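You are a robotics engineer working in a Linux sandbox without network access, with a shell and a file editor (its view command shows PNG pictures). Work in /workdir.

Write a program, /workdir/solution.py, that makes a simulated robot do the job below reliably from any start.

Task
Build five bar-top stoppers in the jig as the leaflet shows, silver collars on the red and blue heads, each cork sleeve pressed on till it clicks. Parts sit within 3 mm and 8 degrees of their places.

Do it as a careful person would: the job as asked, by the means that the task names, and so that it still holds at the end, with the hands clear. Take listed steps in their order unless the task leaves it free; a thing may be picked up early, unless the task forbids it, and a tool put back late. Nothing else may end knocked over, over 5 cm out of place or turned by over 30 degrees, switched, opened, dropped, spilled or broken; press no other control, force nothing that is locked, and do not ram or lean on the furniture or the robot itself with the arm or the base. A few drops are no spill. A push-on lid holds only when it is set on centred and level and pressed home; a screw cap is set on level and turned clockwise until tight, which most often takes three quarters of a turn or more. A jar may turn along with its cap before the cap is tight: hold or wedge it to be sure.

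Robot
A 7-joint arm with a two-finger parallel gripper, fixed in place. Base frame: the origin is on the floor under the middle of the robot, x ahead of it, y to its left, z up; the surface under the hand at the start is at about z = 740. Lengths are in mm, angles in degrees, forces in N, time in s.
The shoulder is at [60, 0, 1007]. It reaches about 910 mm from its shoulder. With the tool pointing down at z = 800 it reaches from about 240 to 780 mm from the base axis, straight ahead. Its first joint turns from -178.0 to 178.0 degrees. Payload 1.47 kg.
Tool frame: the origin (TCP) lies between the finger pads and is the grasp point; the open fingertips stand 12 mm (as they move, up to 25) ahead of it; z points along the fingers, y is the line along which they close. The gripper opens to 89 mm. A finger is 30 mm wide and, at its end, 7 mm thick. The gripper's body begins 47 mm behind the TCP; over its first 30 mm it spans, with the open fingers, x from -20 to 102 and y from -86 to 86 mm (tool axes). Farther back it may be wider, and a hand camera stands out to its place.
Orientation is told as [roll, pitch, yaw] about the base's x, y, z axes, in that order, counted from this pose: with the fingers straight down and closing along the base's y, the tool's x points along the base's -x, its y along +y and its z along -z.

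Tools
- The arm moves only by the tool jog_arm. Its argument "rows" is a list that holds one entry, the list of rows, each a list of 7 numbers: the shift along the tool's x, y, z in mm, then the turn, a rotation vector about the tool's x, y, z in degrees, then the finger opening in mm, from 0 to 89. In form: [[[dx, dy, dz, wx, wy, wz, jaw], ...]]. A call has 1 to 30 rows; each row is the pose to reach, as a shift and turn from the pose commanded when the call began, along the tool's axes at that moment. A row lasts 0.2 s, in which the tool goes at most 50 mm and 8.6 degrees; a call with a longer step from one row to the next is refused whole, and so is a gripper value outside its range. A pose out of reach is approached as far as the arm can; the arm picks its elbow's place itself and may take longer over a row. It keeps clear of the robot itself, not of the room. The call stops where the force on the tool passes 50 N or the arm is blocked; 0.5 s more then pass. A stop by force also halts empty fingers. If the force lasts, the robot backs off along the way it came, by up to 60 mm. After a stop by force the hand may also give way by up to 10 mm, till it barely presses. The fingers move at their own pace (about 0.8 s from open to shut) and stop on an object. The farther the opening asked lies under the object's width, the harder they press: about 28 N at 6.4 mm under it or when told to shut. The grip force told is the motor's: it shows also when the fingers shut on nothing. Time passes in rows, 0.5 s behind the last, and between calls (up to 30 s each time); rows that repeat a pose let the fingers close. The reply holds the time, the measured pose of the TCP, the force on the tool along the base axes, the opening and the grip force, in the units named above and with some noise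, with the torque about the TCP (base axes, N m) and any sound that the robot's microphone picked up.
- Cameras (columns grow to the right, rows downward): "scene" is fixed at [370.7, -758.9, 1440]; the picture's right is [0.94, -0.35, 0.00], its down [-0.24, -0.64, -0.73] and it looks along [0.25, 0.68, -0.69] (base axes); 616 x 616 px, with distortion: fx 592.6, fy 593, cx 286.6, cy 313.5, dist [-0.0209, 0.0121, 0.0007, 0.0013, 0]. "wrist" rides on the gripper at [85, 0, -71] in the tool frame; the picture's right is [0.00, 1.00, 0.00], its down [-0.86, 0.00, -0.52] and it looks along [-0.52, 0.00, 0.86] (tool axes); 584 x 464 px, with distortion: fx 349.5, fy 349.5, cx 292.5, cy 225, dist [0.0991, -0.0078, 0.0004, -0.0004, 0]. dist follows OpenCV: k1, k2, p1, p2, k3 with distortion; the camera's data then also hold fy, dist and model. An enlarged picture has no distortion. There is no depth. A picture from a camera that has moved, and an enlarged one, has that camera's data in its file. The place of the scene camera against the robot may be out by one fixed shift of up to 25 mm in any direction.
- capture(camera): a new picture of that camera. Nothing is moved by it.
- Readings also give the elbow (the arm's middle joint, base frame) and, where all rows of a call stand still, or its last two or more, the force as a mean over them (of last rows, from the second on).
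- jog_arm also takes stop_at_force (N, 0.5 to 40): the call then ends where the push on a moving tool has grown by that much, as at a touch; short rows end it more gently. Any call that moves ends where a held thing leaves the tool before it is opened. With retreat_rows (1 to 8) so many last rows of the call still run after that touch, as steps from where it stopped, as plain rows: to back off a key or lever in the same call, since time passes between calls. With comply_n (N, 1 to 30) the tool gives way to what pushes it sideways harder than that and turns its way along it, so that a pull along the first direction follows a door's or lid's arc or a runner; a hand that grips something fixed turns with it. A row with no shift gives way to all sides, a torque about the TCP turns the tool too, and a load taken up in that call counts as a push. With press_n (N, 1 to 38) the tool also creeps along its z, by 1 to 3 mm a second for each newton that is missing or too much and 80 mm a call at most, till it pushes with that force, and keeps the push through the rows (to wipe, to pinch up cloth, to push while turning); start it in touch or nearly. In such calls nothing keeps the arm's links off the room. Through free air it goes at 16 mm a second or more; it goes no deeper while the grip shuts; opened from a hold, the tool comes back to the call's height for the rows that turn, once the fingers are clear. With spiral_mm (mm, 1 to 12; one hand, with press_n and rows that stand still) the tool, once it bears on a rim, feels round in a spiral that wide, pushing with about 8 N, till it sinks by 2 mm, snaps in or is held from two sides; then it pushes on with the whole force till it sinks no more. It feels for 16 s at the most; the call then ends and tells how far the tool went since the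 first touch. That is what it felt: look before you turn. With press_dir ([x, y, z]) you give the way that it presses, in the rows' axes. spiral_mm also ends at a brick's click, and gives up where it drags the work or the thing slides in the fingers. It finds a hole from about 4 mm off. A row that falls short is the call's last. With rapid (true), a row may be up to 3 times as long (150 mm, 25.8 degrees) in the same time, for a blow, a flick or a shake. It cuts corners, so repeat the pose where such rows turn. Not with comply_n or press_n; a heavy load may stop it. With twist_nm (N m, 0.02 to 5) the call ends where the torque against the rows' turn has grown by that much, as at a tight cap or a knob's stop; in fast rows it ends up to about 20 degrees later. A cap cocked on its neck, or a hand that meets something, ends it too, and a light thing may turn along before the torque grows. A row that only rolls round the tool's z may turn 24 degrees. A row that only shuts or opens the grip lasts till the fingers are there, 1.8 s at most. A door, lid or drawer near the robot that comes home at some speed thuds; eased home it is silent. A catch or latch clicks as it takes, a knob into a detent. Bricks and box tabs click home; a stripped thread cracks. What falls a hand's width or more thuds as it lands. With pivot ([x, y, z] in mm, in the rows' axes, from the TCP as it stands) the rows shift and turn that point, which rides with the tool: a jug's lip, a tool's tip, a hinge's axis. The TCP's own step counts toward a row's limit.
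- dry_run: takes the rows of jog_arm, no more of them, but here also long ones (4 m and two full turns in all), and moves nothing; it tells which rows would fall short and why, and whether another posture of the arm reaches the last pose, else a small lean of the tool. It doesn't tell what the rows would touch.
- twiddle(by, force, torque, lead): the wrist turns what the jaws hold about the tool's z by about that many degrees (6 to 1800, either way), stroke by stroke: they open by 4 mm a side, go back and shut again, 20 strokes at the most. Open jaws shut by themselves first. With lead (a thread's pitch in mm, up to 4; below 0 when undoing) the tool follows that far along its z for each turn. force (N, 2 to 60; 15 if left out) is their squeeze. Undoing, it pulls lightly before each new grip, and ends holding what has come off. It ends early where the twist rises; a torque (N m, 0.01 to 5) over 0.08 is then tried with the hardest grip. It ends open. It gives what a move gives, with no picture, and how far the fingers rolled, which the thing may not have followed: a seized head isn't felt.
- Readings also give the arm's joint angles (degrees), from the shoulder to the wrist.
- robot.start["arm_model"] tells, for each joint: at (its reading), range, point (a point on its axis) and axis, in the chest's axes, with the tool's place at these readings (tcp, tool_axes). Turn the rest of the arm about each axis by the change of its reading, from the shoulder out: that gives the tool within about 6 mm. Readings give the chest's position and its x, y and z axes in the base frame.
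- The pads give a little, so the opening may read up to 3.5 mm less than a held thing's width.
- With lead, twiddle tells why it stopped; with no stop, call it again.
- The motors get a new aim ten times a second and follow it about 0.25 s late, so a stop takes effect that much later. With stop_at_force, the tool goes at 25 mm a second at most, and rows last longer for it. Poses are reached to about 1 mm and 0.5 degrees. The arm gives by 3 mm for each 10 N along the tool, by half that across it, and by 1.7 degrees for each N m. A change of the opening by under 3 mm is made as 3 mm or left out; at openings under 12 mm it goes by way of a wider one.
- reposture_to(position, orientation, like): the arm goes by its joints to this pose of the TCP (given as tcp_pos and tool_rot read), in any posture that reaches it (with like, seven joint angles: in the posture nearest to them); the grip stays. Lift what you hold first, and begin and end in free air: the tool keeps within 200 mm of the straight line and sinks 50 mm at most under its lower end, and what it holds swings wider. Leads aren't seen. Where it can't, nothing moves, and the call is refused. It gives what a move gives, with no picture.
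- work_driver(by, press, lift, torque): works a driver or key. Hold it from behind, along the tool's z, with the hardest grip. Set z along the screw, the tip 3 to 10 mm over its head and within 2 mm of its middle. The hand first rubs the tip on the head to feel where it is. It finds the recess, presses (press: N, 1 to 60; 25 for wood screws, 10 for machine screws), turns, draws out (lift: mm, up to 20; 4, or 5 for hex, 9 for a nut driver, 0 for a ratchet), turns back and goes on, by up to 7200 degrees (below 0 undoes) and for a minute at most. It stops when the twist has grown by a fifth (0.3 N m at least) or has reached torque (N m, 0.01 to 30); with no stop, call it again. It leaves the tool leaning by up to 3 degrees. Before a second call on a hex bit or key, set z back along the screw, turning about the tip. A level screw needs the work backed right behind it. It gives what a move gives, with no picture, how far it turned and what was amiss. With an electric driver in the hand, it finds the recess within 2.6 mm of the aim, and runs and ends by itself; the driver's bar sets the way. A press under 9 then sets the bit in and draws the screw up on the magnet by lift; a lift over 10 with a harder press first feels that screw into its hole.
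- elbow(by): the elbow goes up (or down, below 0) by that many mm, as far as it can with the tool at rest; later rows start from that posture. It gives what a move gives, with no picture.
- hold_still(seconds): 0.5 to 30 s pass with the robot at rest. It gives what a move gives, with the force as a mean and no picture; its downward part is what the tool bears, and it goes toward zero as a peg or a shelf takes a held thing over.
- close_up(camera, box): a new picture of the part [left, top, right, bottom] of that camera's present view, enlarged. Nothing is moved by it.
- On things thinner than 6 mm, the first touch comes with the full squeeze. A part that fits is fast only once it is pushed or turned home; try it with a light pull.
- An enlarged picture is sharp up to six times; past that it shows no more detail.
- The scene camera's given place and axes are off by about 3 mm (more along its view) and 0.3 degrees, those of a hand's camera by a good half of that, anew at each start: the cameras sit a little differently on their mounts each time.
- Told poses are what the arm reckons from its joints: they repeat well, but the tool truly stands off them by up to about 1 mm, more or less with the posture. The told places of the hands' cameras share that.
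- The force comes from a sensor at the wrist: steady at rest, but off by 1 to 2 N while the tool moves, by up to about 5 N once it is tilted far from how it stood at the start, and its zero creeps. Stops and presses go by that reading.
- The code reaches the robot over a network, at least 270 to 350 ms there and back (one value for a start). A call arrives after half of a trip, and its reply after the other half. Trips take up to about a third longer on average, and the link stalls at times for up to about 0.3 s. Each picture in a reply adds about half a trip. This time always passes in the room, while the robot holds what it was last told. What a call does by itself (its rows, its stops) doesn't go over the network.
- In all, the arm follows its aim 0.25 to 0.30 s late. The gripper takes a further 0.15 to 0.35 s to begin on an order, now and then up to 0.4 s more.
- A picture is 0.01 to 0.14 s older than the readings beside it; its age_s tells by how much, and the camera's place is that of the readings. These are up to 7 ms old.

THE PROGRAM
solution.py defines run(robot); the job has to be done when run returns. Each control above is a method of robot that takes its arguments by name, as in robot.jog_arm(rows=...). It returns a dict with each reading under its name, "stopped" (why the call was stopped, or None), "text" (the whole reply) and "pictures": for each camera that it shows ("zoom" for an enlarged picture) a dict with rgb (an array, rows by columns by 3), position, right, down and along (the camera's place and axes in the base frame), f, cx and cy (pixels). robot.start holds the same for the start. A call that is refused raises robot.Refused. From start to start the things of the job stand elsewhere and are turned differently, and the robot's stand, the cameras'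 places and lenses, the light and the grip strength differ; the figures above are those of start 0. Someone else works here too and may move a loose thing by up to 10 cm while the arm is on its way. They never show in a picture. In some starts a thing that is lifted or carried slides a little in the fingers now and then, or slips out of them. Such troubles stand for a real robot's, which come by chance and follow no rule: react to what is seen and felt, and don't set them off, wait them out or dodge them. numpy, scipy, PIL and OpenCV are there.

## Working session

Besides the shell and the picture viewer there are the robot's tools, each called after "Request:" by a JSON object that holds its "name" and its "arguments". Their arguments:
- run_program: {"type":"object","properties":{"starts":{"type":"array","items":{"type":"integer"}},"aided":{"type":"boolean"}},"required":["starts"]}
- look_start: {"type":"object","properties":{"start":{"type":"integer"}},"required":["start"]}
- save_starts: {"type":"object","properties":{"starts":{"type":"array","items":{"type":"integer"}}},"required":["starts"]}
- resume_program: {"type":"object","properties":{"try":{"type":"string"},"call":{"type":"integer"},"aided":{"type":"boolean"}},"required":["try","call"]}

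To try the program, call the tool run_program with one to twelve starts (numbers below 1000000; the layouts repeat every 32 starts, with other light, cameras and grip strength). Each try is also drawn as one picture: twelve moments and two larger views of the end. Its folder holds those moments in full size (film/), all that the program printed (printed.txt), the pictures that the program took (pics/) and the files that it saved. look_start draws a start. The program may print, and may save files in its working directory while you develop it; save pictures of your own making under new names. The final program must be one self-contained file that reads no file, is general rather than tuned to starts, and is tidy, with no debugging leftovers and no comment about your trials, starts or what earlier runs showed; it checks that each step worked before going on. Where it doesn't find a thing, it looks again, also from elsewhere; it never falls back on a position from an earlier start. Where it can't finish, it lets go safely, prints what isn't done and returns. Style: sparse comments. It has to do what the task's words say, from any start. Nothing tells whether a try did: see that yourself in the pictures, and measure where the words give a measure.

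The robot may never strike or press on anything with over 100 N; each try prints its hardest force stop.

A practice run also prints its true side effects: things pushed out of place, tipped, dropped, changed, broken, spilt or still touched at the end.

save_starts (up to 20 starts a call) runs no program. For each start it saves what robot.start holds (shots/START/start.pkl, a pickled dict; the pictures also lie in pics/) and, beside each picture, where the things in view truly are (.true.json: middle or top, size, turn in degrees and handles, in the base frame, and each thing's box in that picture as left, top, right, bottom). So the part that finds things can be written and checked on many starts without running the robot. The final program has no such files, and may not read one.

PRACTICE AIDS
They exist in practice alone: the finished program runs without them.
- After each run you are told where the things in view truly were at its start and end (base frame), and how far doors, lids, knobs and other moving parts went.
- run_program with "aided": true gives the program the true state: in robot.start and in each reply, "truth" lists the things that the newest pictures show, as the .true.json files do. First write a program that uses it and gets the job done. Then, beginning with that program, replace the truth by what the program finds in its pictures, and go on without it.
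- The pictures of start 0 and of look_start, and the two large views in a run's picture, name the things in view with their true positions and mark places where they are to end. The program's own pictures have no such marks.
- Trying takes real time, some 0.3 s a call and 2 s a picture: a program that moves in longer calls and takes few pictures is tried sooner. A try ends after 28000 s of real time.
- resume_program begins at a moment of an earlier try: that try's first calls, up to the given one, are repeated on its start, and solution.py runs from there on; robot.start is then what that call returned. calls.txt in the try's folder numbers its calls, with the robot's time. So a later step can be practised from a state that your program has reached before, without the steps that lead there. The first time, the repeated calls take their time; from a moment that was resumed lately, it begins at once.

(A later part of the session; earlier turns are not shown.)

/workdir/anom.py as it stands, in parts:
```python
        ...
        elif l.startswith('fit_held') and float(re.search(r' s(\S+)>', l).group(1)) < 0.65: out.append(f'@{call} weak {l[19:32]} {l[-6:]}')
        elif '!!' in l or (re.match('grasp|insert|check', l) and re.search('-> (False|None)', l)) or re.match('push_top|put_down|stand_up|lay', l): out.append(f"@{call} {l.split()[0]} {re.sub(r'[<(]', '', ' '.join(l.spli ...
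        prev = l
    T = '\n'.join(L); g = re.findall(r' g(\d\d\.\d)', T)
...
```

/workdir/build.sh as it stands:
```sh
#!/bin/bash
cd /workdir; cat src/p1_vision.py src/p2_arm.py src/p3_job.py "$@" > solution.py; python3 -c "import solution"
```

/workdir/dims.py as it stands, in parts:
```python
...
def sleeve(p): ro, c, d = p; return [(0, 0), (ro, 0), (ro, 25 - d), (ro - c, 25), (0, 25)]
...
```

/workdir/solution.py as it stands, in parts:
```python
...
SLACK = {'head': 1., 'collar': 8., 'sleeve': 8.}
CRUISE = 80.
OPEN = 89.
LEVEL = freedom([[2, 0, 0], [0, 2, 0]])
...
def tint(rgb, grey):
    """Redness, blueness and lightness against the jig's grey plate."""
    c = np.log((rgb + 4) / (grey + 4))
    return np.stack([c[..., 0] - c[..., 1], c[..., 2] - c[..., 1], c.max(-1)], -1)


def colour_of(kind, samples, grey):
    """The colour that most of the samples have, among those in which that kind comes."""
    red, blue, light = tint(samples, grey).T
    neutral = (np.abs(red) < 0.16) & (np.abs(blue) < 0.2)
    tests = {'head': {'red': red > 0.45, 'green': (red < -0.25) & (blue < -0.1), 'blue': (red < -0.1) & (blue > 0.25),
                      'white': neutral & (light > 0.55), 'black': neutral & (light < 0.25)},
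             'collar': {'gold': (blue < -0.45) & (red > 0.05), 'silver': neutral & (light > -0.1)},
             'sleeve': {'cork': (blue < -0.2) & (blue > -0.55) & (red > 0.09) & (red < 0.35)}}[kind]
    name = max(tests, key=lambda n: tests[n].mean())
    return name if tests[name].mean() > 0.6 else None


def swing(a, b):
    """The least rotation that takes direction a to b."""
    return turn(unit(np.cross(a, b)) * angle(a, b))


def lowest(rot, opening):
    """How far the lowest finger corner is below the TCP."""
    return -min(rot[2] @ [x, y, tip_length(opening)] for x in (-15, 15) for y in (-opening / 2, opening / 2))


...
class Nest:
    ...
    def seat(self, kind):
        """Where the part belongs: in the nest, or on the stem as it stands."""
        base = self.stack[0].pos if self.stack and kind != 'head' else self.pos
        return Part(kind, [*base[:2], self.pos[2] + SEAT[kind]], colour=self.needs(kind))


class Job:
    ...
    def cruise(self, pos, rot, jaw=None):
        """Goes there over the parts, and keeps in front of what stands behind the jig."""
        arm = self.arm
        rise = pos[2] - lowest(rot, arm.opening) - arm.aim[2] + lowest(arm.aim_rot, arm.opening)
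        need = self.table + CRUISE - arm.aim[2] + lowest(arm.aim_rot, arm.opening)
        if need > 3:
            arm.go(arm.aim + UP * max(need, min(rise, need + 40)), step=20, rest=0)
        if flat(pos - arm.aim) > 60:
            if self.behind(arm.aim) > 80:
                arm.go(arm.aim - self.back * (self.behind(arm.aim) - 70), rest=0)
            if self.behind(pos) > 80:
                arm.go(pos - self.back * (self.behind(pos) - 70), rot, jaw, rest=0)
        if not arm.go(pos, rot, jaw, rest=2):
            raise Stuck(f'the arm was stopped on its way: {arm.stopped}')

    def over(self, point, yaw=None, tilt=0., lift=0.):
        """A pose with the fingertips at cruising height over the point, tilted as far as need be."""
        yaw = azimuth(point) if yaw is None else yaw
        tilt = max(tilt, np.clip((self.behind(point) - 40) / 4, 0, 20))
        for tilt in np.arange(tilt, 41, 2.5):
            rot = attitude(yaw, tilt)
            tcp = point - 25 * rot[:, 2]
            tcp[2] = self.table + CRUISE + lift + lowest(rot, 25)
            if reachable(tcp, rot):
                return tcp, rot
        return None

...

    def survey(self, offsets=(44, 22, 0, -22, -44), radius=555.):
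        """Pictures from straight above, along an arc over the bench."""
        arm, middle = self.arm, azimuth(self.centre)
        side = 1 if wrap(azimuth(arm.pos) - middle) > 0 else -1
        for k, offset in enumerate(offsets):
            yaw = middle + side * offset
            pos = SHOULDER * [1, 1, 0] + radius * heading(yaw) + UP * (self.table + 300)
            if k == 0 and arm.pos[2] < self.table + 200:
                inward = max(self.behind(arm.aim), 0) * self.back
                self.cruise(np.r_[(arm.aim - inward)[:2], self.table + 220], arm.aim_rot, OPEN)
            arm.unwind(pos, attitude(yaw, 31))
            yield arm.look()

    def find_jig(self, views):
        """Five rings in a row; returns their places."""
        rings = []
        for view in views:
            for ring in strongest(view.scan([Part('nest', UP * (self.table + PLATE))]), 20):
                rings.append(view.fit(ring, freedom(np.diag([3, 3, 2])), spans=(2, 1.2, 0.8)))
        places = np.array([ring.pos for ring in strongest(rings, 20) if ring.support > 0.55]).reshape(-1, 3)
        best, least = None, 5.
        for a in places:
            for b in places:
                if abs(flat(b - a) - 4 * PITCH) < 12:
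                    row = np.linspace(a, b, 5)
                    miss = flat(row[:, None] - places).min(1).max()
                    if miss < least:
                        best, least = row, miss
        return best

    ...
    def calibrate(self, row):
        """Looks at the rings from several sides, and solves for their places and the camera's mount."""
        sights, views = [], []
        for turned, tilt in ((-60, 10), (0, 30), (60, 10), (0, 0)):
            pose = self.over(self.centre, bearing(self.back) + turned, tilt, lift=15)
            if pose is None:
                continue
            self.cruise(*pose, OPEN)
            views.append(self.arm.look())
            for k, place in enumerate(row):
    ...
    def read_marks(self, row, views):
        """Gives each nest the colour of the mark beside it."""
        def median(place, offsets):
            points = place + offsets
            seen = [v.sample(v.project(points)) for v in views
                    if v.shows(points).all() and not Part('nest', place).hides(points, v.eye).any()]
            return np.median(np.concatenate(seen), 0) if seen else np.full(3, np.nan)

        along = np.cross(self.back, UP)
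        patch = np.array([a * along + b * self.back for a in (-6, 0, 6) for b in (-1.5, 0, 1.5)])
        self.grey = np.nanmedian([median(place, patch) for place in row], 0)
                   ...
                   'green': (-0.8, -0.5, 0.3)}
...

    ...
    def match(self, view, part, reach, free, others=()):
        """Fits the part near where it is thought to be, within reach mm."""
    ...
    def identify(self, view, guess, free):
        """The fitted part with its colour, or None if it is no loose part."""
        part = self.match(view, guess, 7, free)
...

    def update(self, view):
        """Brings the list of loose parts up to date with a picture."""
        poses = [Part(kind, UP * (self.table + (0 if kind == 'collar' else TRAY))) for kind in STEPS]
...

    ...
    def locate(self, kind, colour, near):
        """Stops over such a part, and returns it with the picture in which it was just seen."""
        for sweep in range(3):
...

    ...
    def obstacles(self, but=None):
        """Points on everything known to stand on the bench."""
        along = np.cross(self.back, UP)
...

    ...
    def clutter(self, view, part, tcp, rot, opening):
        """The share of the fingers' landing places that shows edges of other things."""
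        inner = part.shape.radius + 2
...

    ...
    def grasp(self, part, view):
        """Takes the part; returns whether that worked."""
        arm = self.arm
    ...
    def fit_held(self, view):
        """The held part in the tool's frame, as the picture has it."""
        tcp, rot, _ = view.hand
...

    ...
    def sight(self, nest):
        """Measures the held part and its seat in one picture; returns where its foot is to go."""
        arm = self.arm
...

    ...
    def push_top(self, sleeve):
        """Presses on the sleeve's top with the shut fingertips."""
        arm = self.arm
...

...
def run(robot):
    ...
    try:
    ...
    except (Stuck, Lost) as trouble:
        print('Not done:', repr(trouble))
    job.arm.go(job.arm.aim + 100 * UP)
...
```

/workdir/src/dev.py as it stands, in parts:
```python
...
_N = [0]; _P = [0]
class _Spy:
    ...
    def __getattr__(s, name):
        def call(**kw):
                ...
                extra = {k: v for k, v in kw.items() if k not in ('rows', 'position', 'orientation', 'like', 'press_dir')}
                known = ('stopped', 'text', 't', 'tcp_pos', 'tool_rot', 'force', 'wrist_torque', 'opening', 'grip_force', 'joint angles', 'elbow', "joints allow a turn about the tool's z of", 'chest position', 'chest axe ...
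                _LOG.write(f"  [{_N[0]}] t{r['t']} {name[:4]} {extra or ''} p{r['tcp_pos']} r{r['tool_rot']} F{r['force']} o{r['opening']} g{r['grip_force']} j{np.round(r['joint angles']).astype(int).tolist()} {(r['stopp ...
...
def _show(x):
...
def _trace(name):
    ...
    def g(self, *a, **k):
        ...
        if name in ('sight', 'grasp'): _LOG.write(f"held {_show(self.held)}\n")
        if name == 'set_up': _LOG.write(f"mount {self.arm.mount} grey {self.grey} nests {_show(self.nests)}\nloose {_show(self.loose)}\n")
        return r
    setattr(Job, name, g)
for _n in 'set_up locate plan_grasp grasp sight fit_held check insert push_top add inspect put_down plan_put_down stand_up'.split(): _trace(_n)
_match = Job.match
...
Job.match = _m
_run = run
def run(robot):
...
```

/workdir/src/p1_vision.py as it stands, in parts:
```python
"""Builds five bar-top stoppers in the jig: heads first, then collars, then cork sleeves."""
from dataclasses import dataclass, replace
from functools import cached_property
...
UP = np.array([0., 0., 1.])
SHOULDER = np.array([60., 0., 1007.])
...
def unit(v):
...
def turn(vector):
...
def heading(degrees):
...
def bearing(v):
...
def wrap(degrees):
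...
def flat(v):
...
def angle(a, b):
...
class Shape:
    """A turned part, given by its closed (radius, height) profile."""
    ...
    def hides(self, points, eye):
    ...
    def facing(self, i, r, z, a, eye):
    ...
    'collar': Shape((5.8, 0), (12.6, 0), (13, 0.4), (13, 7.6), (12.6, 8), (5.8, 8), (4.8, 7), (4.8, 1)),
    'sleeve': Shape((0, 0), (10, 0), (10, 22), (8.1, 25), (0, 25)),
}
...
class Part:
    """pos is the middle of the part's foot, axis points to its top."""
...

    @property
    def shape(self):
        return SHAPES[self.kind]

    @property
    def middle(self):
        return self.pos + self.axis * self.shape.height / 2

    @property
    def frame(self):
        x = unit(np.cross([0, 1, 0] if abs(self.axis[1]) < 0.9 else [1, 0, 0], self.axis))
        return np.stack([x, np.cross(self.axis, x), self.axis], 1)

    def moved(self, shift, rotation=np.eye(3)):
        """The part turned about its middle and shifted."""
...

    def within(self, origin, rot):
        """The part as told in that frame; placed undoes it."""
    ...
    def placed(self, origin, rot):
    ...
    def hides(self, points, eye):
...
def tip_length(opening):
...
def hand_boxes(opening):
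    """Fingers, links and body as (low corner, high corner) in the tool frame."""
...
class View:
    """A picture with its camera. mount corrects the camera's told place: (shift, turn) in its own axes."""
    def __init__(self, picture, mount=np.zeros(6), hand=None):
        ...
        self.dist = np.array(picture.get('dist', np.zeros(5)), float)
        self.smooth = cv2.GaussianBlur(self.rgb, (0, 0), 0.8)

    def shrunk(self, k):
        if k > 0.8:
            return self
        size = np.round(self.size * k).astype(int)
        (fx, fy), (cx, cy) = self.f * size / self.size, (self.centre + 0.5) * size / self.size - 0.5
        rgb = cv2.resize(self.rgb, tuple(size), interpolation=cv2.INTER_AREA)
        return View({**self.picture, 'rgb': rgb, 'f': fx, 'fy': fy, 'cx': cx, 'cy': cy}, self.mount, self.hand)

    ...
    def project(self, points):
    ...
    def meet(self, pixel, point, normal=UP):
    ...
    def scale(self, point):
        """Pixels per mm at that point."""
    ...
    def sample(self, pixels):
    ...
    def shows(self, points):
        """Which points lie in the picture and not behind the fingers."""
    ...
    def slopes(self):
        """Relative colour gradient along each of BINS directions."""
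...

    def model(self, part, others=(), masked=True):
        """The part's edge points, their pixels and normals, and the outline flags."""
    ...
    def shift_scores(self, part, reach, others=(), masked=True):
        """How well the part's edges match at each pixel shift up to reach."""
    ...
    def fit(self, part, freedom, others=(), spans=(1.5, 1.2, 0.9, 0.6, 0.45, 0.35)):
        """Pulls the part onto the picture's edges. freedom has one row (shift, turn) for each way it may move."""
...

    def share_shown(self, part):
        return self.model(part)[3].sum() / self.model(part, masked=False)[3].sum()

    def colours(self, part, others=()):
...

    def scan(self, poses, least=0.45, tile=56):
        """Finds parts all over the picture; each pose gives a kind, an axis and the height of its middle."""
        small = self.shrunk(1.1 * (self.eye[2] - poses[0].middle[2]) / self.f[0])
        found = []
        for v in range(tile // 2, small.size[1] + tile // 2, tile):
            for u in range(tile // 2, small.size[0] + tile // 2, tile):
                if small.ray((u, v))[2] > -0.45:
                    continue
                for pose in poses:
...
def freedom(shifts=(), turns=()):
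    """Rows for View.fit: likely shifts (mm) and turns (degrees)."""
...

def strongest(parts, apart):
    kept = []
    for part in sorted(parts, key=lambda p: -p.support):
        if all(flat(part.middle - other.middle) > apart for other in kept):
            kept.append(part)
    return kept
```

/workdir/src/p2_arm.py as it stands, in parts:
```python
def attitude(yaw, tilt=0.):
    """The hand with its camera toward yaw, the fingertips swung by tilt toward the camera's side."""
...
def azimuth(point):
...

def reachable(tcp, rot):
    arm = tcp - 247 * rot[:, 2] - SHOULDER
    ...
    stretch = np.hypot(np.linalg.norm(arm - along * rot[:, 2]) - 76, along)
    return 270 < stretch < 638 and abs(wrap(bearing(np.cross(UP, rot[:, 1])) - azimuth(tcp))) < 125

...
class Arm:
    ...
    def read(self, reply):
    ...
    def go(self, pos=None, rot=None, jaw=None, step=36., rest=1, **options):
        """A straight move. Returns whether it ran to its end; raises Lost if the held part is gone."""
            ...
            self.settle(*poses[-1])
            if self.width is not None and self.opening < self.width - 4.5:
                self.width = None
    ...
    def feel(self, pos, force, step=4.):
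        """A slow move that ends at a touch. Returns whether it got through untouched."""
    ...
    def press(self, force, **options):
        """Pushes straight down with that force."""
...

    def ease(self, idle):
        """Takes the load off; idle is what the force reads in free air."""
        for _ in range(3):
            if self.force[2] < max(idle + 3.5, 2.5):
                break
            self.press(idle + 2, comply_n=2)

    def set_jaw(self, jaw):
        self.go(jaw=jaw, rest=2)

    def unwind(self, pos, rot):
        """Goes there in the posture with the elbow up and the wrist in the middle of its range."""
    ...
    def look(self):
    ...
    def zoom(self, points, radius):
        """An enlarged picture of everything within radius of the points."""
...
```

```bash
cd /workdir && cp -r src src_v1 && python3 - <<'EOF'
s=open('src/p1_vision.py').read()
s=s.replace("'sleeve': Shape((0, 0), (10, 0), (10, 22), (8.1, 25), (0, 25)),","'sleeve': Shape((5.8, 0), (10, 0), (10, 22), (8.1, 25), (0, 25), (0, 20), (4.8, 20), (4.8, 1)),")
s=s.replace('''    @property
    def frame(self):''','''    @property
    def span(self):
        """The heights of its lowest and highest point."""
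        r, h = self.shape.profile.T
        z, spread = self.pos[2] + h * self.axis[2], r * flat(self.axis)
        return (z - spread).min(), (z + spread).max()

    @property
    def upright(self):
        return self.axis[2] > 0.999

    @property
    def frame(self):''')
s=s.replace('''    def within(self''','''    def pointed(self, axis):
        return replace(self, pos=self.middle - axis * self.shape.height / 2, axis=axis)

    def resting(self, floor):
        return self.moved(UP * (floor - self.span[0]))

    def within(self''')
s=s.replace('''def strongest(parts, apart):
    kept = []
    for part in sorted(parts, key=lambda p: -p.support):
        if all(flat(part.middle - other.middle) > apart for other in kept):
            kept.append(part)
    return kept''','''def strongest(parts, apart, askew=180):
    """Of parts that lie near each other and point alike, only the best supported."""
    kept = []
    for part in sorted(parts, key=lambda p: -p.support):
        if all(flat(part.middle - other.middle) > apart or angle(part.axis, other.axis) > askew for other in kept):
            kept.append(part)
    return kept''')
s=s.replace('''    def scan(self, poses, least=0.45, tile=56):
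        """Finds parts all over the picture; each pose gives a kind, an axis and the height of its middle."""''','''    def match(self, part, reach, free, others=()):
        """Fits the part near where it is thought to be, within reach mm."""
        small = self.shrunk(2 / self.scale(part.middle))
        pixels = int(reach * small.scale(part.middle)) + 1
        scores = small.shift_scores(part, pixels, others)
        shift = np.array(np.unravel_index(scores.argmax(), scores.shape)[::-1]) - pixels
        place = small.meet(small.project(part.middle) + shift, part.middle)
        return self.fit(part.moved(place - part.middle), free, others)

    def scan(self, poses, least=0.45, wanted=None, tile=56):
        """Finds parts all over the picture, or where wanted likes its colours. A pose gives kind, axis and height."""''')
s=s.replace('''        found = []
        for v in range(tile // 2''','''        mask = np.ones(small.size[::-1], bool) if wanted is None else wanted(small.smooth)
        found = []
        for v in range(tile // 2''')
s=s.replace('''                if small.ray((u, v))[2] > -0.45:
                    continue''','''                if small.ray((u, v))[2] > -0.45 or mask[v - tile // 2:v + tile // 2, u - tile // 2:u + tile // 2].sum() < 25:
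                    continue''')
s=s.replace('''        if k > 0.8:
            return self
        size = np.round(self.size * k).astype(int)
        (fx, fy), (cx, cy) = self.f * size / self.size, (self.centre + 0.5) * size / self.size - 0.5
        rgb = cv2.resize(self.rgb, tuple(size), interpolation=cv2.INTER_AREA)
        return View({**self.picture, 'rgb': rgb, 'f': fx, 'fy': fy, 'cx': cx, 'cy': cy}, self.mount, self.hand)''','''        k = round(k * 20) / 20
        if k > 0.8:
            return self
        if k not in self.smaller:
            size = np.round(self.size * max(k, 0.1)).astype(int)
            (fx, fy), (cx, cy) = self.f * size / self.size, (self.centre + 0.5) * size / self.size - 0.5
            rgb = cv2.resize(self.rgb, tuple(size), interpolation=cv2.INTER_AREA)
            picture = {**self.picture, 'rgb': rgb, 'f': fx, 'fy': fy, 'cx': cx, 'cy': cy}
            self.smaller[k] = View(picture, self.mount, self.hand)
        return self.smaller[k]''')
s=s.replace('''        self.smooth = cv2.GaussianBlur(self.rgb, (0, 0), 0.8)
''','''        self.smooth = cv2.GaussianBlur(self.rgb, (0, 0), 0.8)
        self.smaller = {}
''')
s=s.replace('''    def model(self, part''','''    def edgy(self, points):
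        """At which of the points the picture shows an edge."""
        u, v = np.clip(np.round(self.project(points)), 0, self.size - 1).astype(int).T
        return self.slopes[:, v, u].max(0) > 0.035

    def model(self, part''')
open('src/p1_vision.py','w').write(s)

s=open('src/p2_arm.py').read()
s=s.replace('''    return 270 < stretch < 638 and abs(wrap(bearing(np.cross(UP, rot[:, 1])) - azimuth(tcp))) < 125''','''    return 270 < stretch < 638''')
s=s.replace('''def reachable(''','''def facing(rot):
    """The yaw of that attitude."""
    return bearing(np.cross(UP, rot[:, 1]))


def reachable(''')
s=s.replace('''            if self.width is not None and self.opening < self.width - 4.5:''','''            if self.width is not None and (self.opening < self.width - 4.5 or 'left the tool' in str(self.stopped)):''')
a=s.index('    def ease'); b=s.index('    def set_jaw')
s=s[:a]+'''    def ease(self, idle):
        """Takes the load off step by step; idle is what the force reads in free air."""
        for force in (28, 21, 14, 8, 2, 2):
            if self.force[2] > max(idle + force, 1) + (4 if force > 2 else 1.5):
                self.press(idle + force, comply_n=1.5)

    def can_reach(self, pos, rot):
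        text = self.robot.dry_run(rows=[[self.row(pos, rot)]])
        return text

'''+s[b:]
open('src/p2_arm.py','w').write(s)
EOF
cat > src/p3_job.py <<'EOF'


STEPS = ('head', 'collar', 'sleeve')
HEAD_COLOURS = ('black', 'red', 'white', 'blue', 'green')
SILVER_ON = ('red', 'blue')
PITCH, PLATE, TRAY = 58., 14., 4.
FLOORS = np.array([0, TRAY, PLATE, PLATE + 6, PLATE + 18])
# Heights above the nest's floor: where each part comes to rest, and where it first meets its seat.
SEAT = {'head': 0., 'collar': 18., 'sleeve': 26.}
ENTRY = {'head': 6., 'collar': 44., 'sleeve': 44.}
# How far above its seat a part may stop and still count as entered.
SLACK = {'head': 1., 'collar': 8., 'sleeve': 8.}
WIDTH = {'head': 9., 'collar': 26., 'sleeve': 20.}
# Height of the grip on a standing part and how far below that the fingers may reach; its height on a lying part.
GRIP = {'head': (31., 11.), 'collar': (4., 2.9), 'sleeve': (14., 7.)}
SIDE_GRIP = {'head': 37., 'collar': 15., 'sleeve': 20.}
CRUISE = 80.
OPEN = 89.
LEVEL = freedom([[2, 0, 0], [0, 2, 0]])
SHIFTS = freedom(np.diag([3, 3, 2]))


class Stuck(Exception):
    """A step can't be done."""


def tint(rgb, grey):
    """Redness, blueness and lightness against the jig's grey plate."""
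    c = np.log((rgb + 4) / (grey + 4))
    return np.stack([c[..., 0] - c[..., 1], c[..., 2] - c[..., 1], c.max(-1)], -1)


def colour_tests(kind, rgb, grey):
    red, blue, light = np.moveaxis(tint(rgb, grey), -1, 0)
    neutral = (np.abs(red) < 0.16) & (np.abs(blue) < 0.2)
    return {'head': {'red': red > 0.45, 'green': (red < -0.25) & (blue < -0.1), 'blue': (red < -0.1) & (blue > 0.25),
                     'white': neutral & (light > 0.55), 'black': neutral & (light < 0.25)},
            'collar': {'gold': (blue < -0.45) & (red > 0.05), 'silver': neutral & (light > -0.1)},
            'sleeve': {'cork': (blue < -0.2) & (blue > -0.55) & (red > 0.09) & (red < 0.35)}}[kind]


def colour_of(kind, samples, grey):
    """The colour that most of the samples have, among those in which that kind comes."""
    tests = colour_tests(kind, samples, grey)
    name = max(tests, key=lambda n: tests[n].mean())
    return name if tests[name].mean() > 0.6 else None


def swing(a, b):
    """The least rotation that takes direction a to b."""
    return turn(unit(np.cross(a, b)) * angle(a, b))


def lowest(rot, opening):
    """How far the lowest finger corner is below the TCP."""
    return -min(rot[2] @ [x, y, tip_length(opening)] for x in (-15, 15) for y in (-opening / 2 - 7, opening / 2 + 7))


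def any_way(part):
    """The freedom of a part that may lie in any pose."""
    return np.r_[SHIFTS, freedom(turns=12 * part.frame.T[:2])]


@dataclass(eq=False)
class Nest:
    pos: np.ndarray
    colour: str
    stack: list
    clicked: bool = False

    @property
    def ring(self):
        return Part('nest', self.pos)

    @property
    def step(self):
        """What is to be done here next, or None."""
        return (*STEPS, None if self.clicked else 'click')[len(self.stack)]

    def needs(self, kind):
        return {'head': self.colour, 'collar': 'silver' if self.colour in SILVER_ON else 'gold', 'sleeve': 'cork'}[kind]

    def seat(self, kind):
        """Where the part belongs: in the nest, or on the stem as it stands."""
        base = self.stack[0].pos if self.stack and kind != 'head' else self.pos
        return Part(kind, [*base[:2], self.pos[2] + SEAT[kind]], colour=self.needs(kind))


class Bench:
    """What is known of the jig and the loose parts."""

    def __init__(self, scene):
        self.table = 740.
        self.centre = scene.meet(scene.centre, UP * self.table)
        self.back = heading(azimuth(self.centre))
        self.nests, self.loose, self.overview = [], [], []
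        self.grey = None

    @property
    def along(self):
        return np.cross(self.back, UP)

    def behind(self, point):
        return (point - self.centre) @ self.back

    def find_jig(self, views):
        """Five rings in a row; returns their places."""
        rings = []
        for view in views:
            for ring in strongest(view.scan([Part('nest', UP * (self.table + PLATE))]), 20):
                rings.append(view.fit(ring, SHIFTS, spans=(2, 1.2, 0.8)))
        places = np.array([ring.pos for ring in strongest(rings, 20) if ring.support > 0.55]).reshape(-1, 3)
        best, least = None, 5.
        for a in places:
            for b in places:
                if abs(flat(b - a) - 4 * PITCH) < 12:
                    row = np.linspace(a, b, 5)
                    miss = flat(row[:, None] - places).min(1).max()
                    if miss < least:
                        best, least = row, miss
        return best

    def set_jig(self, row):
        self.centre = row.mean(0)
        self.back = unit(np.cross(row[-1] - row[0], UP))
        self.back *= np.sign(self.back @ (self.centre - SHOULDER))

    def read_marks(self, row, views):
        """Gives each nest the colour of the mark beside it."""
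        def median(place, offsets):
            points = place + offsets
            seen = [v.sample(v.project(points)) for v in views
                    if v.shows(points).all() and not Part('nest', place).hides(points, v.eye).any()]
            return np.median(np.concatenate(seen), 0) if seen else np.full(3, np.nan)

        patch = np.array([a * self.along + b * self.back for a in (-6, 0, 6) for b in (-1.5, 0, 1.5)])
        self.grey = np.nanmedian([median(place, patch) for place in row], 0)
        typical = {'black': (0, 0, -0.5), 'red': (1.2, 0, 0.6), 'white': (0, -0.05, 1.1), 'blue': (-0.45, 0.55, 0.4),
                   'green': (-0.8, -0.5, 0.3)}
        readings = []
        for side in (-1, 1):
            marks = tint(np.array([median(place, patch + side * 30 * self.back) for place in row]), self.grey)
            cost = np.nan_to_num(np.linalg.norm(marks[:, None] - [typical[c] for c in HEAD_COLOURS], axis=2), nan=1.)
            order = linear_sum_assignment(cost)[1]
            readings.append((cost[np.arange(5), order].sum(), order.tolist()))
        cost, order = min(readings)
        if cost < 3:
            self.nests = [Nest(place, HEAD_COLOURS[k], []) for place, k in zip(row, order)]

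    def built(self):
        return [part for nest in self.nests for part in [nest.ring] + nest.stack]

    def identify(self, view, guess):
        """The fitted part with its colour, or None if it is no loose part."""
        others = [part for part in self.built() if flat(part.middle - guess.middle) < 70]
        part = view.match(guess, 7, SHIFTS if guess.upright else any_way(guess), others)
        if part.kind == 'sleeve' and not guess.upright:
            part = max(part, view.match(part.pointed(-part.axis), 3, any_way(part), others), key=lambda p: p.support)
        if part.kind == 'collar' and part.axis[2] < 0:
            part = part.pointed(-part.axis)
        part.colour = colour_of(part.kind, view.colours(part, others), self.grey)
        least = 0.6 if guess.upright else 0.68
        for nest in self.nests:
            if flat(part.middle - nest.pos) < 22:
                least = 0.75 if nest.step == part.kind else 1
        good = part.support > least and -8 < part.span[0] - self.table < 62 and view.share_shown(part) > 0.55
        return part if good and part.colour else None

    def strays(self, view, kind, colour):
        """Guesses at where such a part may lie toppled, leaning or on top of something."""
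        axes = [UP, -UP] + [turn(lean * heading(yaw)) @ UP for lean, step in ((30, 45), (60, 30), (90, 15))
                            for yaw in range(0, 360, step)]
        poses = [Part(kind, np.zeros(3), axis).resting(self.table + TRAY) for axis in axes]
        poses += [poses[0].resting(self.table + z) for z in (20, 40)]
        guesses = view.scan(poses, 0.42, lambda rgb: colour_tests(kind, rgb, self.grey)[colour])
        known = [part for part in self.built() + self.loose if part.kind == kind and part.support > 0.8]
        kept = []
        for guess in sorted(guesses, key=lambda g: -g.support)[:600]:
            if (sum(flat(guess.middle - other.middle) < 15 for other in kept) < 5 and len(kept) < 30
                    and all(flat(guess.middle - part.middle) > 14 for part in known)
                    and colour_of(kind, view.colours(guess), self.grey) == colour):
                kept.append(guess)
        return kept

    def update(self, view, strays=()):
        """Brings the list of loose parts up to date with a picture."""
        poses = [Part(kind, UP * (self.table + (0 if kind == 'collar' else TRAY))) for kind in STEPS]
        scanned = view.scan(poses, least=0.4)
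        guesses = [guess for kind in STEPS for guess in strongest([g for g in scanned if g.kind == kind], 8)]
        guesses += [part for part in self.loose if view.shows(part.middle[None])[0]]
        found = strongest([part for guess in [*guesses, *strays] if (part := self.identify(view, guess))], 15)
        rim = np.array([heading(a) * 25 for a in range(0, 360, 45)])
        unseen = [part for part in self.loose if not view.shows(part.middle + rim).all()
                  and all(flat(part.middle - new.middle) > 15 for new in found)]
        self.loose = found + unseen

    def candidates(self, kind, colour, near):
        """Such loose parts: any that has landed on the jig first, then the nearest."""
        def rank(part):
            on_jig = min(flat(part.middle - nest.pos) for nest in self.nests) < 36
            return flat(part.middle - near) + 1500 * max(0.75 - part.support, 0) - 1000 * on_jig

        return sorted((part for part in self.loose if (part.kind, part.colour) == (kind, colour)), key=rank)

    def missing(self, kind, colour):
        """Whether fewer such loose parts are known than the nests still need."""
        needed = sum(len(nest.stack) <= STEPS.index(kind) and nest.needs(kind) == colour for nest in self.nests)
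        return len(self.candidates(kind, colour, self.centre)) < needed

    def settled(self, view, part):
        """Refits the part as resting on what is under it, since its size tells its depth only roughly."""
        lying = abs(part.axis[2]) < 0.15
        if not lying and abs(part.axis[2]) < 0.99:
            return part
        level = part.pointed(heading(bearing(part.axis)) if lying else UP * np.sign(part.axis[2]))
        rises = self.table + FLOORS - level.span[0]
        rise = rises[np.abs(rises - 0.5).argmin()]
        if abs(rise - 0.5) > 2.2:
            return part
        ray = unit(part.middle - view.eye)
        level = view.fit(level.moved(ray * rise / ray[2]), np.r_[LEVEL, freedom(turns=[4 * UP * lying])])
        return level if level.support > part.support - 0.08 else part

    def obstacles(self, but=None):
        """Points on everything known to stand on the bench."""
        points = [np.array([self.centre + a * self.along + b * self.back - UP * z
                            for a in np.arange(-148, 149, 4.) for b in (-37, -20, 0, 15, 31) for z in (0, 6, 12)])]
        circle = np.array([heading(a) for a in range(0, 360, 20)])
        for part in self.loose + self.built():
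            if part is not but:
                rims = np.concatenate([circle * r + UP * z for r, z in part.shape.profile]) @ part.frame.T + part.pos
                points += [rims - UP * drop for drop in range(0, int(part.shape.height), 8)]
        return np.concatenate(points)

    def crowding(self, tcp, rot, opening, points):
        """A cost for how near the hand comes to the points, to the bench, and to what stands behind the jig."""
        near = (points[flat(points - tcp) < 260] - tcp) @ rot
        boxes = np.concatenate([hand_boxes(opening), [[[70, -18, -105], [116, 18, -62]], [[-45, -55, -260], [45, 55, -80]]]])
        gaps = np.linalg.norm(np.maximum(np.maximum(boxes[:, :1] - near, near - boxes[:, 1:]), 0), axis=2)
        corners = tcp + np.array([[98, 0, -63], [116, 0, -62], [0, -55, -47], [0, 55, -47]]) @ rot.T
        wall = np.clip((self.behind(corners) - [90, 110, 150, 150]) * 1.9, 24, 118)
        return 3 * max(6 - gaps.min(initial=99), 0) ** 2 + max((self.table + wall - corners[:, 2]).max(), 0)

    def free_spots(self):
        """Bare places in front of the jig, each with a cost."""
        disc = np.array([[x, y, 0] for x in range(-44, 45, 2) for y in range(-44, 45, 2) if np.hypot(x, y) < 45])
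        points, spots = self.obstacles(), []
        for front in (90, 115, 140):
            for side in range(-150, 151, 30):
                spot = self.centre - UP * PLATE - front * self.back + side * self.along
                shares = [view.edgy(spot + disc).mean() for view in self.overview if view.shows(spot + disc).all()]
                room = flat(points - spot).min()
                spots.append((400 * min(shares, default=0.2) + max(55 - room, 0) + (abs(side) + front) / 60, spot))
        return sorted(spots, key=lambda entry: entry[0])[:10]


def clutter(view, part, tcp, rot, opening):
    """The share of the fingers' landing places that shows edges of other things."""
    grid = np.array([[x, side * y, tip_length(opening)] for x in np.arange(-17, 18, 1.) for side in (-1, 1)
                     for y in np.arange(part.shape.radius + 2, opening / 2 + 10, 1.)])
    points = grid @ rot.T + tcp
    points[:, 2] = part.span[0]
    outline = cv2.convexHull(np.round(view.model(part, masked=False)[1]).astype(np.int32))
    own = cv2.fillConvexPoly(np.zeros(view.rgb.shape[:2], np.uint8), outline, 1)
    own = cv2.dilate(own, np.ones((9, 9), np.uint8))
    u, v = np.clip(np.round(view.project(points)), 0, view.size - 1).astype(int).T
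    return np.mean(view.edgy(points) & (own[v, u] == 0))


def top_grips(part):
    """Ways to take a part from its upper end, as (cost, TCP, attitude, opening)."""
    (height, room), width = GRIP[part.kind], WIDTH[part.kind]
    part = part.pointed(part.axis * np.sign(part.axis[2]))
    for turned in range(-90, 91, 10):
        for tilt in np.arange(0, 36, 2.5):
            rot = swing(UP, part.axis) @ attitude(azimuth(part.pos) + turned, tilt)
            offset = min(0.3 * tilt, 6) if part.kind == 'head' else -min(0.4 * tilt, 9)
            depth = (room - min(15 + offset, 18) * np.sin(np.radians(tilt))) / np.cos(np.radians(tilt))
            tcp = part.pos + part.axis * height - rot @ [offset, 0, tip_length(width) - depth]
            for spare in (14, 7):
                if tcp[2] - lowest(rot, width + spare) > part.span[0] + 0.3:
                    yield abs(turned) / 30 + angle(-rot[:, 2], UP) / 2 + (14 - spare) / 2, tcp, rot, width + spare


def side_grips(part):
    """Ways to take a lying part across its axis, best with its top toward the camera so that it can be swung up."""
    width = WIDTH[part.kind]
    for way in (1, -1):
        if part.kind == 'collar':
            part = part.pointed(-part.axis)
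        ahead = way * part.axis
        slope = 90 - angle(ahead, UP)
        for tilt in range(-15, 36, 5):
            for roll in range(-25, 26, 5):
                rot = turn(roll * part.axis) @ attitude(bearing(ahead), tilt)
                point = part.pos + part.axis * SIDE_GRIP[part.kind]
                for spare in (14, 7):
                    tcp = point - rot[:, 2] * tip_length(width)
                    depth = min((tcp[2] - lowest(rot, width + spare) - part.span[0] - 1.2) / -rot[2, 2], 8)
                    if depth > 1.5:
                        cost = abs(tilt - slope + 12) / 3 + abs(roll) / 3 + (14 - spare) / 2 + 15 * (way < 0)
                        yield cost, tcp + depth * rot[:, 2], rot, width + spare


class Job:
    def __init__(self, robot):
        self.arm = Arm(robot)
        self.bench = Bench(View(robot.start['pictures']['scene']))
        self.held = self.bias = None
        self.slid = self.astray = False
        self.mistakes = []

    # Moving about

    def rise(self, height):
        """Lifts the fingertips, and what they hold, to that height above the bench."""
        arm = self.arm
        low = arm.aim[2] - lowest(arm.aim_rot, arm.opening)
        if self.held:
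            low = min(low, self.held.placed(arm.aim, arm.aim_rot).span[0])
        if low < self.bench.table + height - 4:
            arm.go(arm.aim + UP * (self.bench.table + height - low), step=15, rest=0)

    def cruise(self, pos, rot, jaw=None):
        """Goes there over the parts, and keeps in front of what stands behind the jig."""
        arm, bench = self.arm, self.bench
        self.rise(CRUISE)
        far = flat(pos - arm.aim) > 60
        if far and bench.behind(arm.aim) > 80:
            arm.go(arm.aim - bench.back * (bench.behind(arm.aim) - 70), rest=0)
        if abs(wrap(facing(rot) - azimuth(pos)) - wrap(facing(arm.aim_rot) - azimuth(arm.aim))) > 125:
            middle = (pos + arm.aim) / 2
            middle -= bench.back * max(bench.behind(middle) - 70, 0)
            arm.go(*self.over(middle, lift=25), rest=0)
        if far and bench.behind(pos) > 80:
            arm.go(pos - bench.back * (bench.behind(pos) - 70), rot, jaw, rest=0)
        if not arm.go(pos, rot, jaw, rest=2):
            raise Stuck(f'the arm was stopped on its way ({arm.stopped})')

    def over(self, point, yaw=None, tilt=0., lift=0.):
        """A pose with the fingertips at cruising height over the point, tilted as far as need be."""
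        yaw = azimuth(point) if yaw is None else yaw
        tilt = max(tilt, np.clip((self.bench.behind(point) - 40) / 4, 0, 20))
        for tilt in np.arange(tilt, 41, 2.5):
            rot = attitude(yaw, tilt)
            tcp = point - 25 * rot[:, 2]
            tcp[2] = self.bench.table + CRUISE + lift + lowest(rot, 25)
            if reachable(tcp, rot):
                return tcp, rot
        raise Stuck('a place is out of reach')

    # Finding things

    def survey(self, offsets=(44, 22, 0, -22, -44), radius=555.):
        """Pictures from straight above, along an arc over the bench."""
        arm, bench = self.arm, self.bench
        middle = azimuth(bench.centre)
        side = 1 if wrap(azimuth(arm.pos) - middle) > 0 else -1
        if arm.pos[2] < bench.table + 200:
            inward = max(bench.behind(arm.aim), 0) * bench.back
            self.cruise(np.r_[(arm.aim - inward)[:2], bench.table + 220], arm.aim_rot, OPEN)
        for offset in offsets:
            yaw = middle + side * offset
            arm.unwind(SHOULDER * [1, 1, 0] + radius * heading(yaw) + UP * (bench.table + 300), attitude(yaw, 31))
            yield arm.look()

    def calibrate(self, row):
        """Looks at the rings from several sides, and solves for their places and the camera's mount."""
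        bench, sights, views = self.bench, [], []
        for turned, tilt in ((-60, 10), (0, 30), (60, 10), (0, 0)):
            self.cruise(*self.over(bench.centre, bearing(bench.back) + turned, tilt, lift=15), OPEN)
            view = self.arm.look()
            views.append(view)
            for k, place in enumerate(row):
                ring = view.match(Part('nest', place), 7, freedom(np.diag([3, 3, 3])))
                if ring.support > 0.6 and view.share_shown(ring) > 0.55:
                    sights.append((view, k, view.axes @ (ring.middle - view.eye)))
        if len(sights) < 8:
            return

        def places(x):
            return x[6:9] + np.outer(np.arange(5) - 2, x[9:12])

        def misses(x):
            out = [x[:3] / 2, x[3:6] / 0.3, [x[11] / 0.05]]
            for view, k, seen in sights:
                miss = turn(x[3:6]).T @ (view.axes @ (places(x)[k] + 3 * UP - view.eye) - x[:3]) - seen
                deep = miss @ unit(seen)
                out += [(miss - deep * unit(seen)) / 0.2, [deep / 1.5]]
            return np.concatenate(out)

        x = least_squares(misses, np.r_[np.zeros(6), bench.centre, (row[4] - row[0]) / 4], loss='soft_l1').x
        bench.set_jig(places(x))
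        bench.read_marks(places(x), [View(view.picture, x[:6], view.hand) for view in views])
        if bench.nests:
            self.arm.mount, bench.table = x[:6], bench.centre[2] - PLATE

    def set_up(self):
        bench, views = self.bench, []
        for sweep in SWEEPS:
            views += self.survey(*sweep)
            row = bench.find_jig(views)
            if row is not None:
                bench.set_jig(row)
                self.calibrate(row)
            if bench.nests:
                bench.overview = [View(view.picture, self.arm.mount, view.hand) for view in views]
                for view in bench.overview:
                    bench.update(view)
                return
        raise Stuck('the jig and its colour marks were not found')

    def search(self, kind, colour):
        """Goes over the bench till all such parts are found, in whatever pose."""
        bench = self.bench
        for sweep in SWEEPS:
            views = []
            for view in self.survey(*sweep):
                views.append(view)
                bench.update(view)
            bench.overview = views
            for thorough in (False, True):
                for view in views:
                    bench.loose = [part for part in bench.loose
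                                   if all(flat(part.middle - place) > 6 for place in self.mistakes)]
                    if not bench.missing(kind, colour):
                        return
                    if thorough:
                        bench.update(view, bench.strays(view, kind, colour))

    def locate(self, kind, colour, near):
        """Stops over such a part, and returns it with the picture in which it was just seen."""
        bench = self.bench
        for _ in range(6):
            if not bench.candidates(kind, colour, near) or self.astray and bench.missing(kind, colour):
                self.search(kind, colour)
            self.astray = False
            parts = bench.candidates(kind, colour, near)
            if not parts:
                break
            near = parts[0].middle
            try:
                pose = self.over(near)
            except Stuck:
                bench.loose.remove(parts[0])
                self.mistakes.append(near)
                continue
            self.cruise(*pose, OPEN)
            view = self.arm.look()
            for thorough in (False, True):
                bench.update(view, bench.strays(view, kind, colour) if thorough else ())
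                seen = [part for part in bench.candidates(kind, colour, near) if flat(part.middle - near) < 14]
                if seen and (thorough or seen[0].upright and seen[0].support > 0.66):
                    return seen[0], view
            if not bench.candidates(kind, colour, near):
                self.mistakes.append(near)
        raise Stuck(f'no {colour} {kind} was found within reach')

    def inspect(self, nest):
        """Sets the nest's record by what stands in it now."""
        bench, before = self.bench, len(nest.stack)
        for turned in (0, 35):
            self.cruise(*self.over(nest.pos, bearing(bench.back) + turned), OPEN)
            view = self.arm.zoom([nest.pos + 25 * UP], 42)
            stack = []
            for level in range(min(before, 2), -1, -1):
                goal, below = nest.seat(STEPS[level]), [nest.ring] + nest.stack[:level]
                part = view.match(goal, 4, LEVEL, below)
                ring = view.match(nest.ring, 3, LEVEL, below[1:] + [part])
                part.colour = colour_of(part.kind, view.colours(part, below), bench.grey)
                centre = ring.pos if ring.support > 0.55 else nest.pos
                if part.support > 0.62 and flat(part.pos - centre) < 1.8 and part.colour == goal.colour:
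                    stack = nest.stack[:level] + [part]
                    break
            if len(stack) >= before + self.placed_at(nest):
                break
        nest.stack = stack
        nest.clicked &= len(stack) == 3
        bench.loose = [part for part in bench.loose if not stack or flat(part.middle - nest.pos) > 6]

    def placed_at(self, nest):
        return flat(self.last_place - nest.pos) < 5

    # Handling

    def plan_grasp(self, part, view):
        """The best way to take the part, as (TCP, attitude, opening), or None."""
        bench, best, least = self.bench, None, 400.
        points = bench.obstacles(part)
        grips = top_grips(part) if abs(part.axis[2]) > 0.72 else side_grips(part)
        for cost, tcp, rot, opening in sorted(grips, key=lambda grip: grip[0]):
            if cost < least and reachable(tcp, rot) and reachable(tcp + UP * CRUISE, rot):
                cost += bench.crowding(tcp, rot, opening, points)
                if part.kind != 'head' and cost < least:
                    cost += 300 * clutter(view, part, tcp, rot, opening)
                if cost < least:
                    best, least = (tcp, rot, opening), cost
        return best

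    def grasp(self, part, view):
        """Takes the part; returns whether that worked."""
        arm, bench = self.arm, self.bench
        part = bench.settled(view, part) if not part.upright else part
        plan = self.plan_grasp(part, view)
        if plan is None:
            return False
        tcp, rot, opening = plan
        self.cruise(np.r_[tcp[:2], bench.table + CRUISE + lowest(rot, opening)], rot, opening)
        if not arm.feel(np.r_[tcp[:2], part.span[1] + 10 + lowest(rot, opening)], 4, step=5):
            return False
        view = arm.zoom([part.middle], 38)
        seen = bench.settled(view, view.match(part, 9, SHIFTS if part.upright else any_way(part)))
        if seen.support < 0.6 or angle(seen.axis, part.axis) > 20:
            return False
        turned = swing(part.axis, seen.axis)
        tcp, rot = seen.middle + turned @ (tcp - part.middle), turned @ rot
        arm.go(np.r_[tcp[:2], arm.aim[2]], rot, rest=0)
        if not arm.feel(tcp, 3.5) and arm.pos[2] > tcp[2] + 1.5:
            return False
        width = WIDTH[part.kind]
        arm.set_jaw(width - 8)
        view = arm.zoom([seen.middle], seen.shape.height / 2 + 24)
        seen = view.match(seen, 4, LEVEL)
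        if seen.support < 0.4 or not width - 4.5 < arm.opening < width + 1.5:
            arm.set_jaw(opening)
            return False
        bench.loose = [other for other in bench.loose if flat(other.middle - part.middle) > 10]
        arm.width, self.held = width, seen.within(*view.hand[:2])
        self.slid = np.abs(bench.table + FLOORS[:2] - seen.span[0]).min() > 0.1
        self.bias = np.clip(self.fit_held(view).middle - self.held.middle, -1.5, 1.5)
        return True

    def fit_held(self, view):
        """The held part in the tool's frame, as the picture has it."""
        tcp, rot, _ = view.hand
        part = self.held.placed(tcp, rot)
        x, y, z = rot.T
        free = freedom([3 * x, 0.6 * y, 3 * z], [5 * y, 0.5 * x])
        best = view.match(part, 3, free)
        if best.support < 0.75:
            tries = [view.match(part.moved(slide * z, turn(lean * y)), 9, free)
                     for lean in (-30, -15, 0, 15, 30) for slide in (-3, 3, 9)]
            best = max([best] + tries, key=lambda p: p.support)
        return best.within(tcp, rot)

    def follow_slide(self, view):
        seen = self.fit_held(view).moved(-self.bias)
        if seen.support < 0.45:
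            return
        shift = seen.middle - self.held.middle
        ray = unit(seen.middle - (view.eye - view.hand[0]) @ view.hand[1])
        across = shift - ray * (shift @ ray)
        if np.linalg.norm(across) > 0.7 or abs(shift @ ray) > 2 or angle(seen.axis, self.held.axis) > 3:
            self.held, self.slid = seen, True
        else:
            self.held = self.held.moved(across)

    @property
    def upright_tilt(self):
        """The hand's tilt at which the held part stands upright."""
        return np.degrees(np.arctan2(self.held.axis[0], -self.held.axis[2]))

    def let_go(self):
        self.arm.width, opening, self.held = None, WIDTH[self.held.kind] + 9, None
        self.arm.set_jaw(opening)

    def plan_put_down(self):
        """The hand's pose that stands the held part on a bare place, or else lays it there."""
        bench, held, plans = self.bench, self.held, []
        points, opening = bench.obstacles(), WIDTH[held.kind] + 9
        for cost, spot in bench.free_spots():
            for tilt in range(-15, 66, 5):
                lean = abs(wrap(tilt - self.upright_tilt))
                awkward = lean / 2 if lean < 28 else 60 + abs(lean - 90) if abs(lean - 90) < 40 else np.inf
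                for turned in range(-60, 61, 20):
                    rot = attitude(azimuth(spot) + turned, tilt)
                    part = held.placed(np.zeros(3), rot)
                    tcp = spot - np.r_[part.middle[:2], part.span[0]]
                    if (awkward < np.inf and tcp[2] - lowest(rot, opening) > bench.table + 0.3
                            and reachable(tcp, rot) and reachable(tcp + UP * CRUISE, rot)):
                        plans.append((cost + awkward + abs(turned) / 20 + max(tilt - 50, 0) / 2, tcp, rot))
        best, least = None, np.inf
        for cost, tcp, rot in sorted(plans, key=lambda plan: plan[0]):
            if cost < least and (cost := cost + bench.crowding(tcp, rot, opening, points)) < least:
                best, least = (tcp, rot), cost
        return best

    def put_down(self):
        arm, bench = self.arm, self.bench
        self.rise(CRUISE)
        self.follow_slide(arm.zoom([self.held.placed(arm.pos, arm.rot).middle], 44))
        tcp, rot = self.plan_put_down() or (arm.aim - UP * (CRUISE + 10), arm.aim_rot)
        self.cruise(*self.over(tcp, facing(rot), lift=40))
        arm.go(tcp + UP * CRUISE, rot, step=20)
        arm.feel(tcp - 6 * UP, 3, step=4)
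        part = self.held.placed(arm.pos, arm.rot)
        self.let_go()
        arm.set_jaw(WIDTH[part.kind] + 24)
        self.rise(CRUISE + 20)
        axis = UP if part.axis[2] > 0.8 else heading(bearing(part.axis))
        bench.loose.append(part.pointed(axis).resting(bench.table))

    def sight(self, nest):
        """Measures the held part and its seat in one picture; returns where its foot is to go."""
        arm = self.arm
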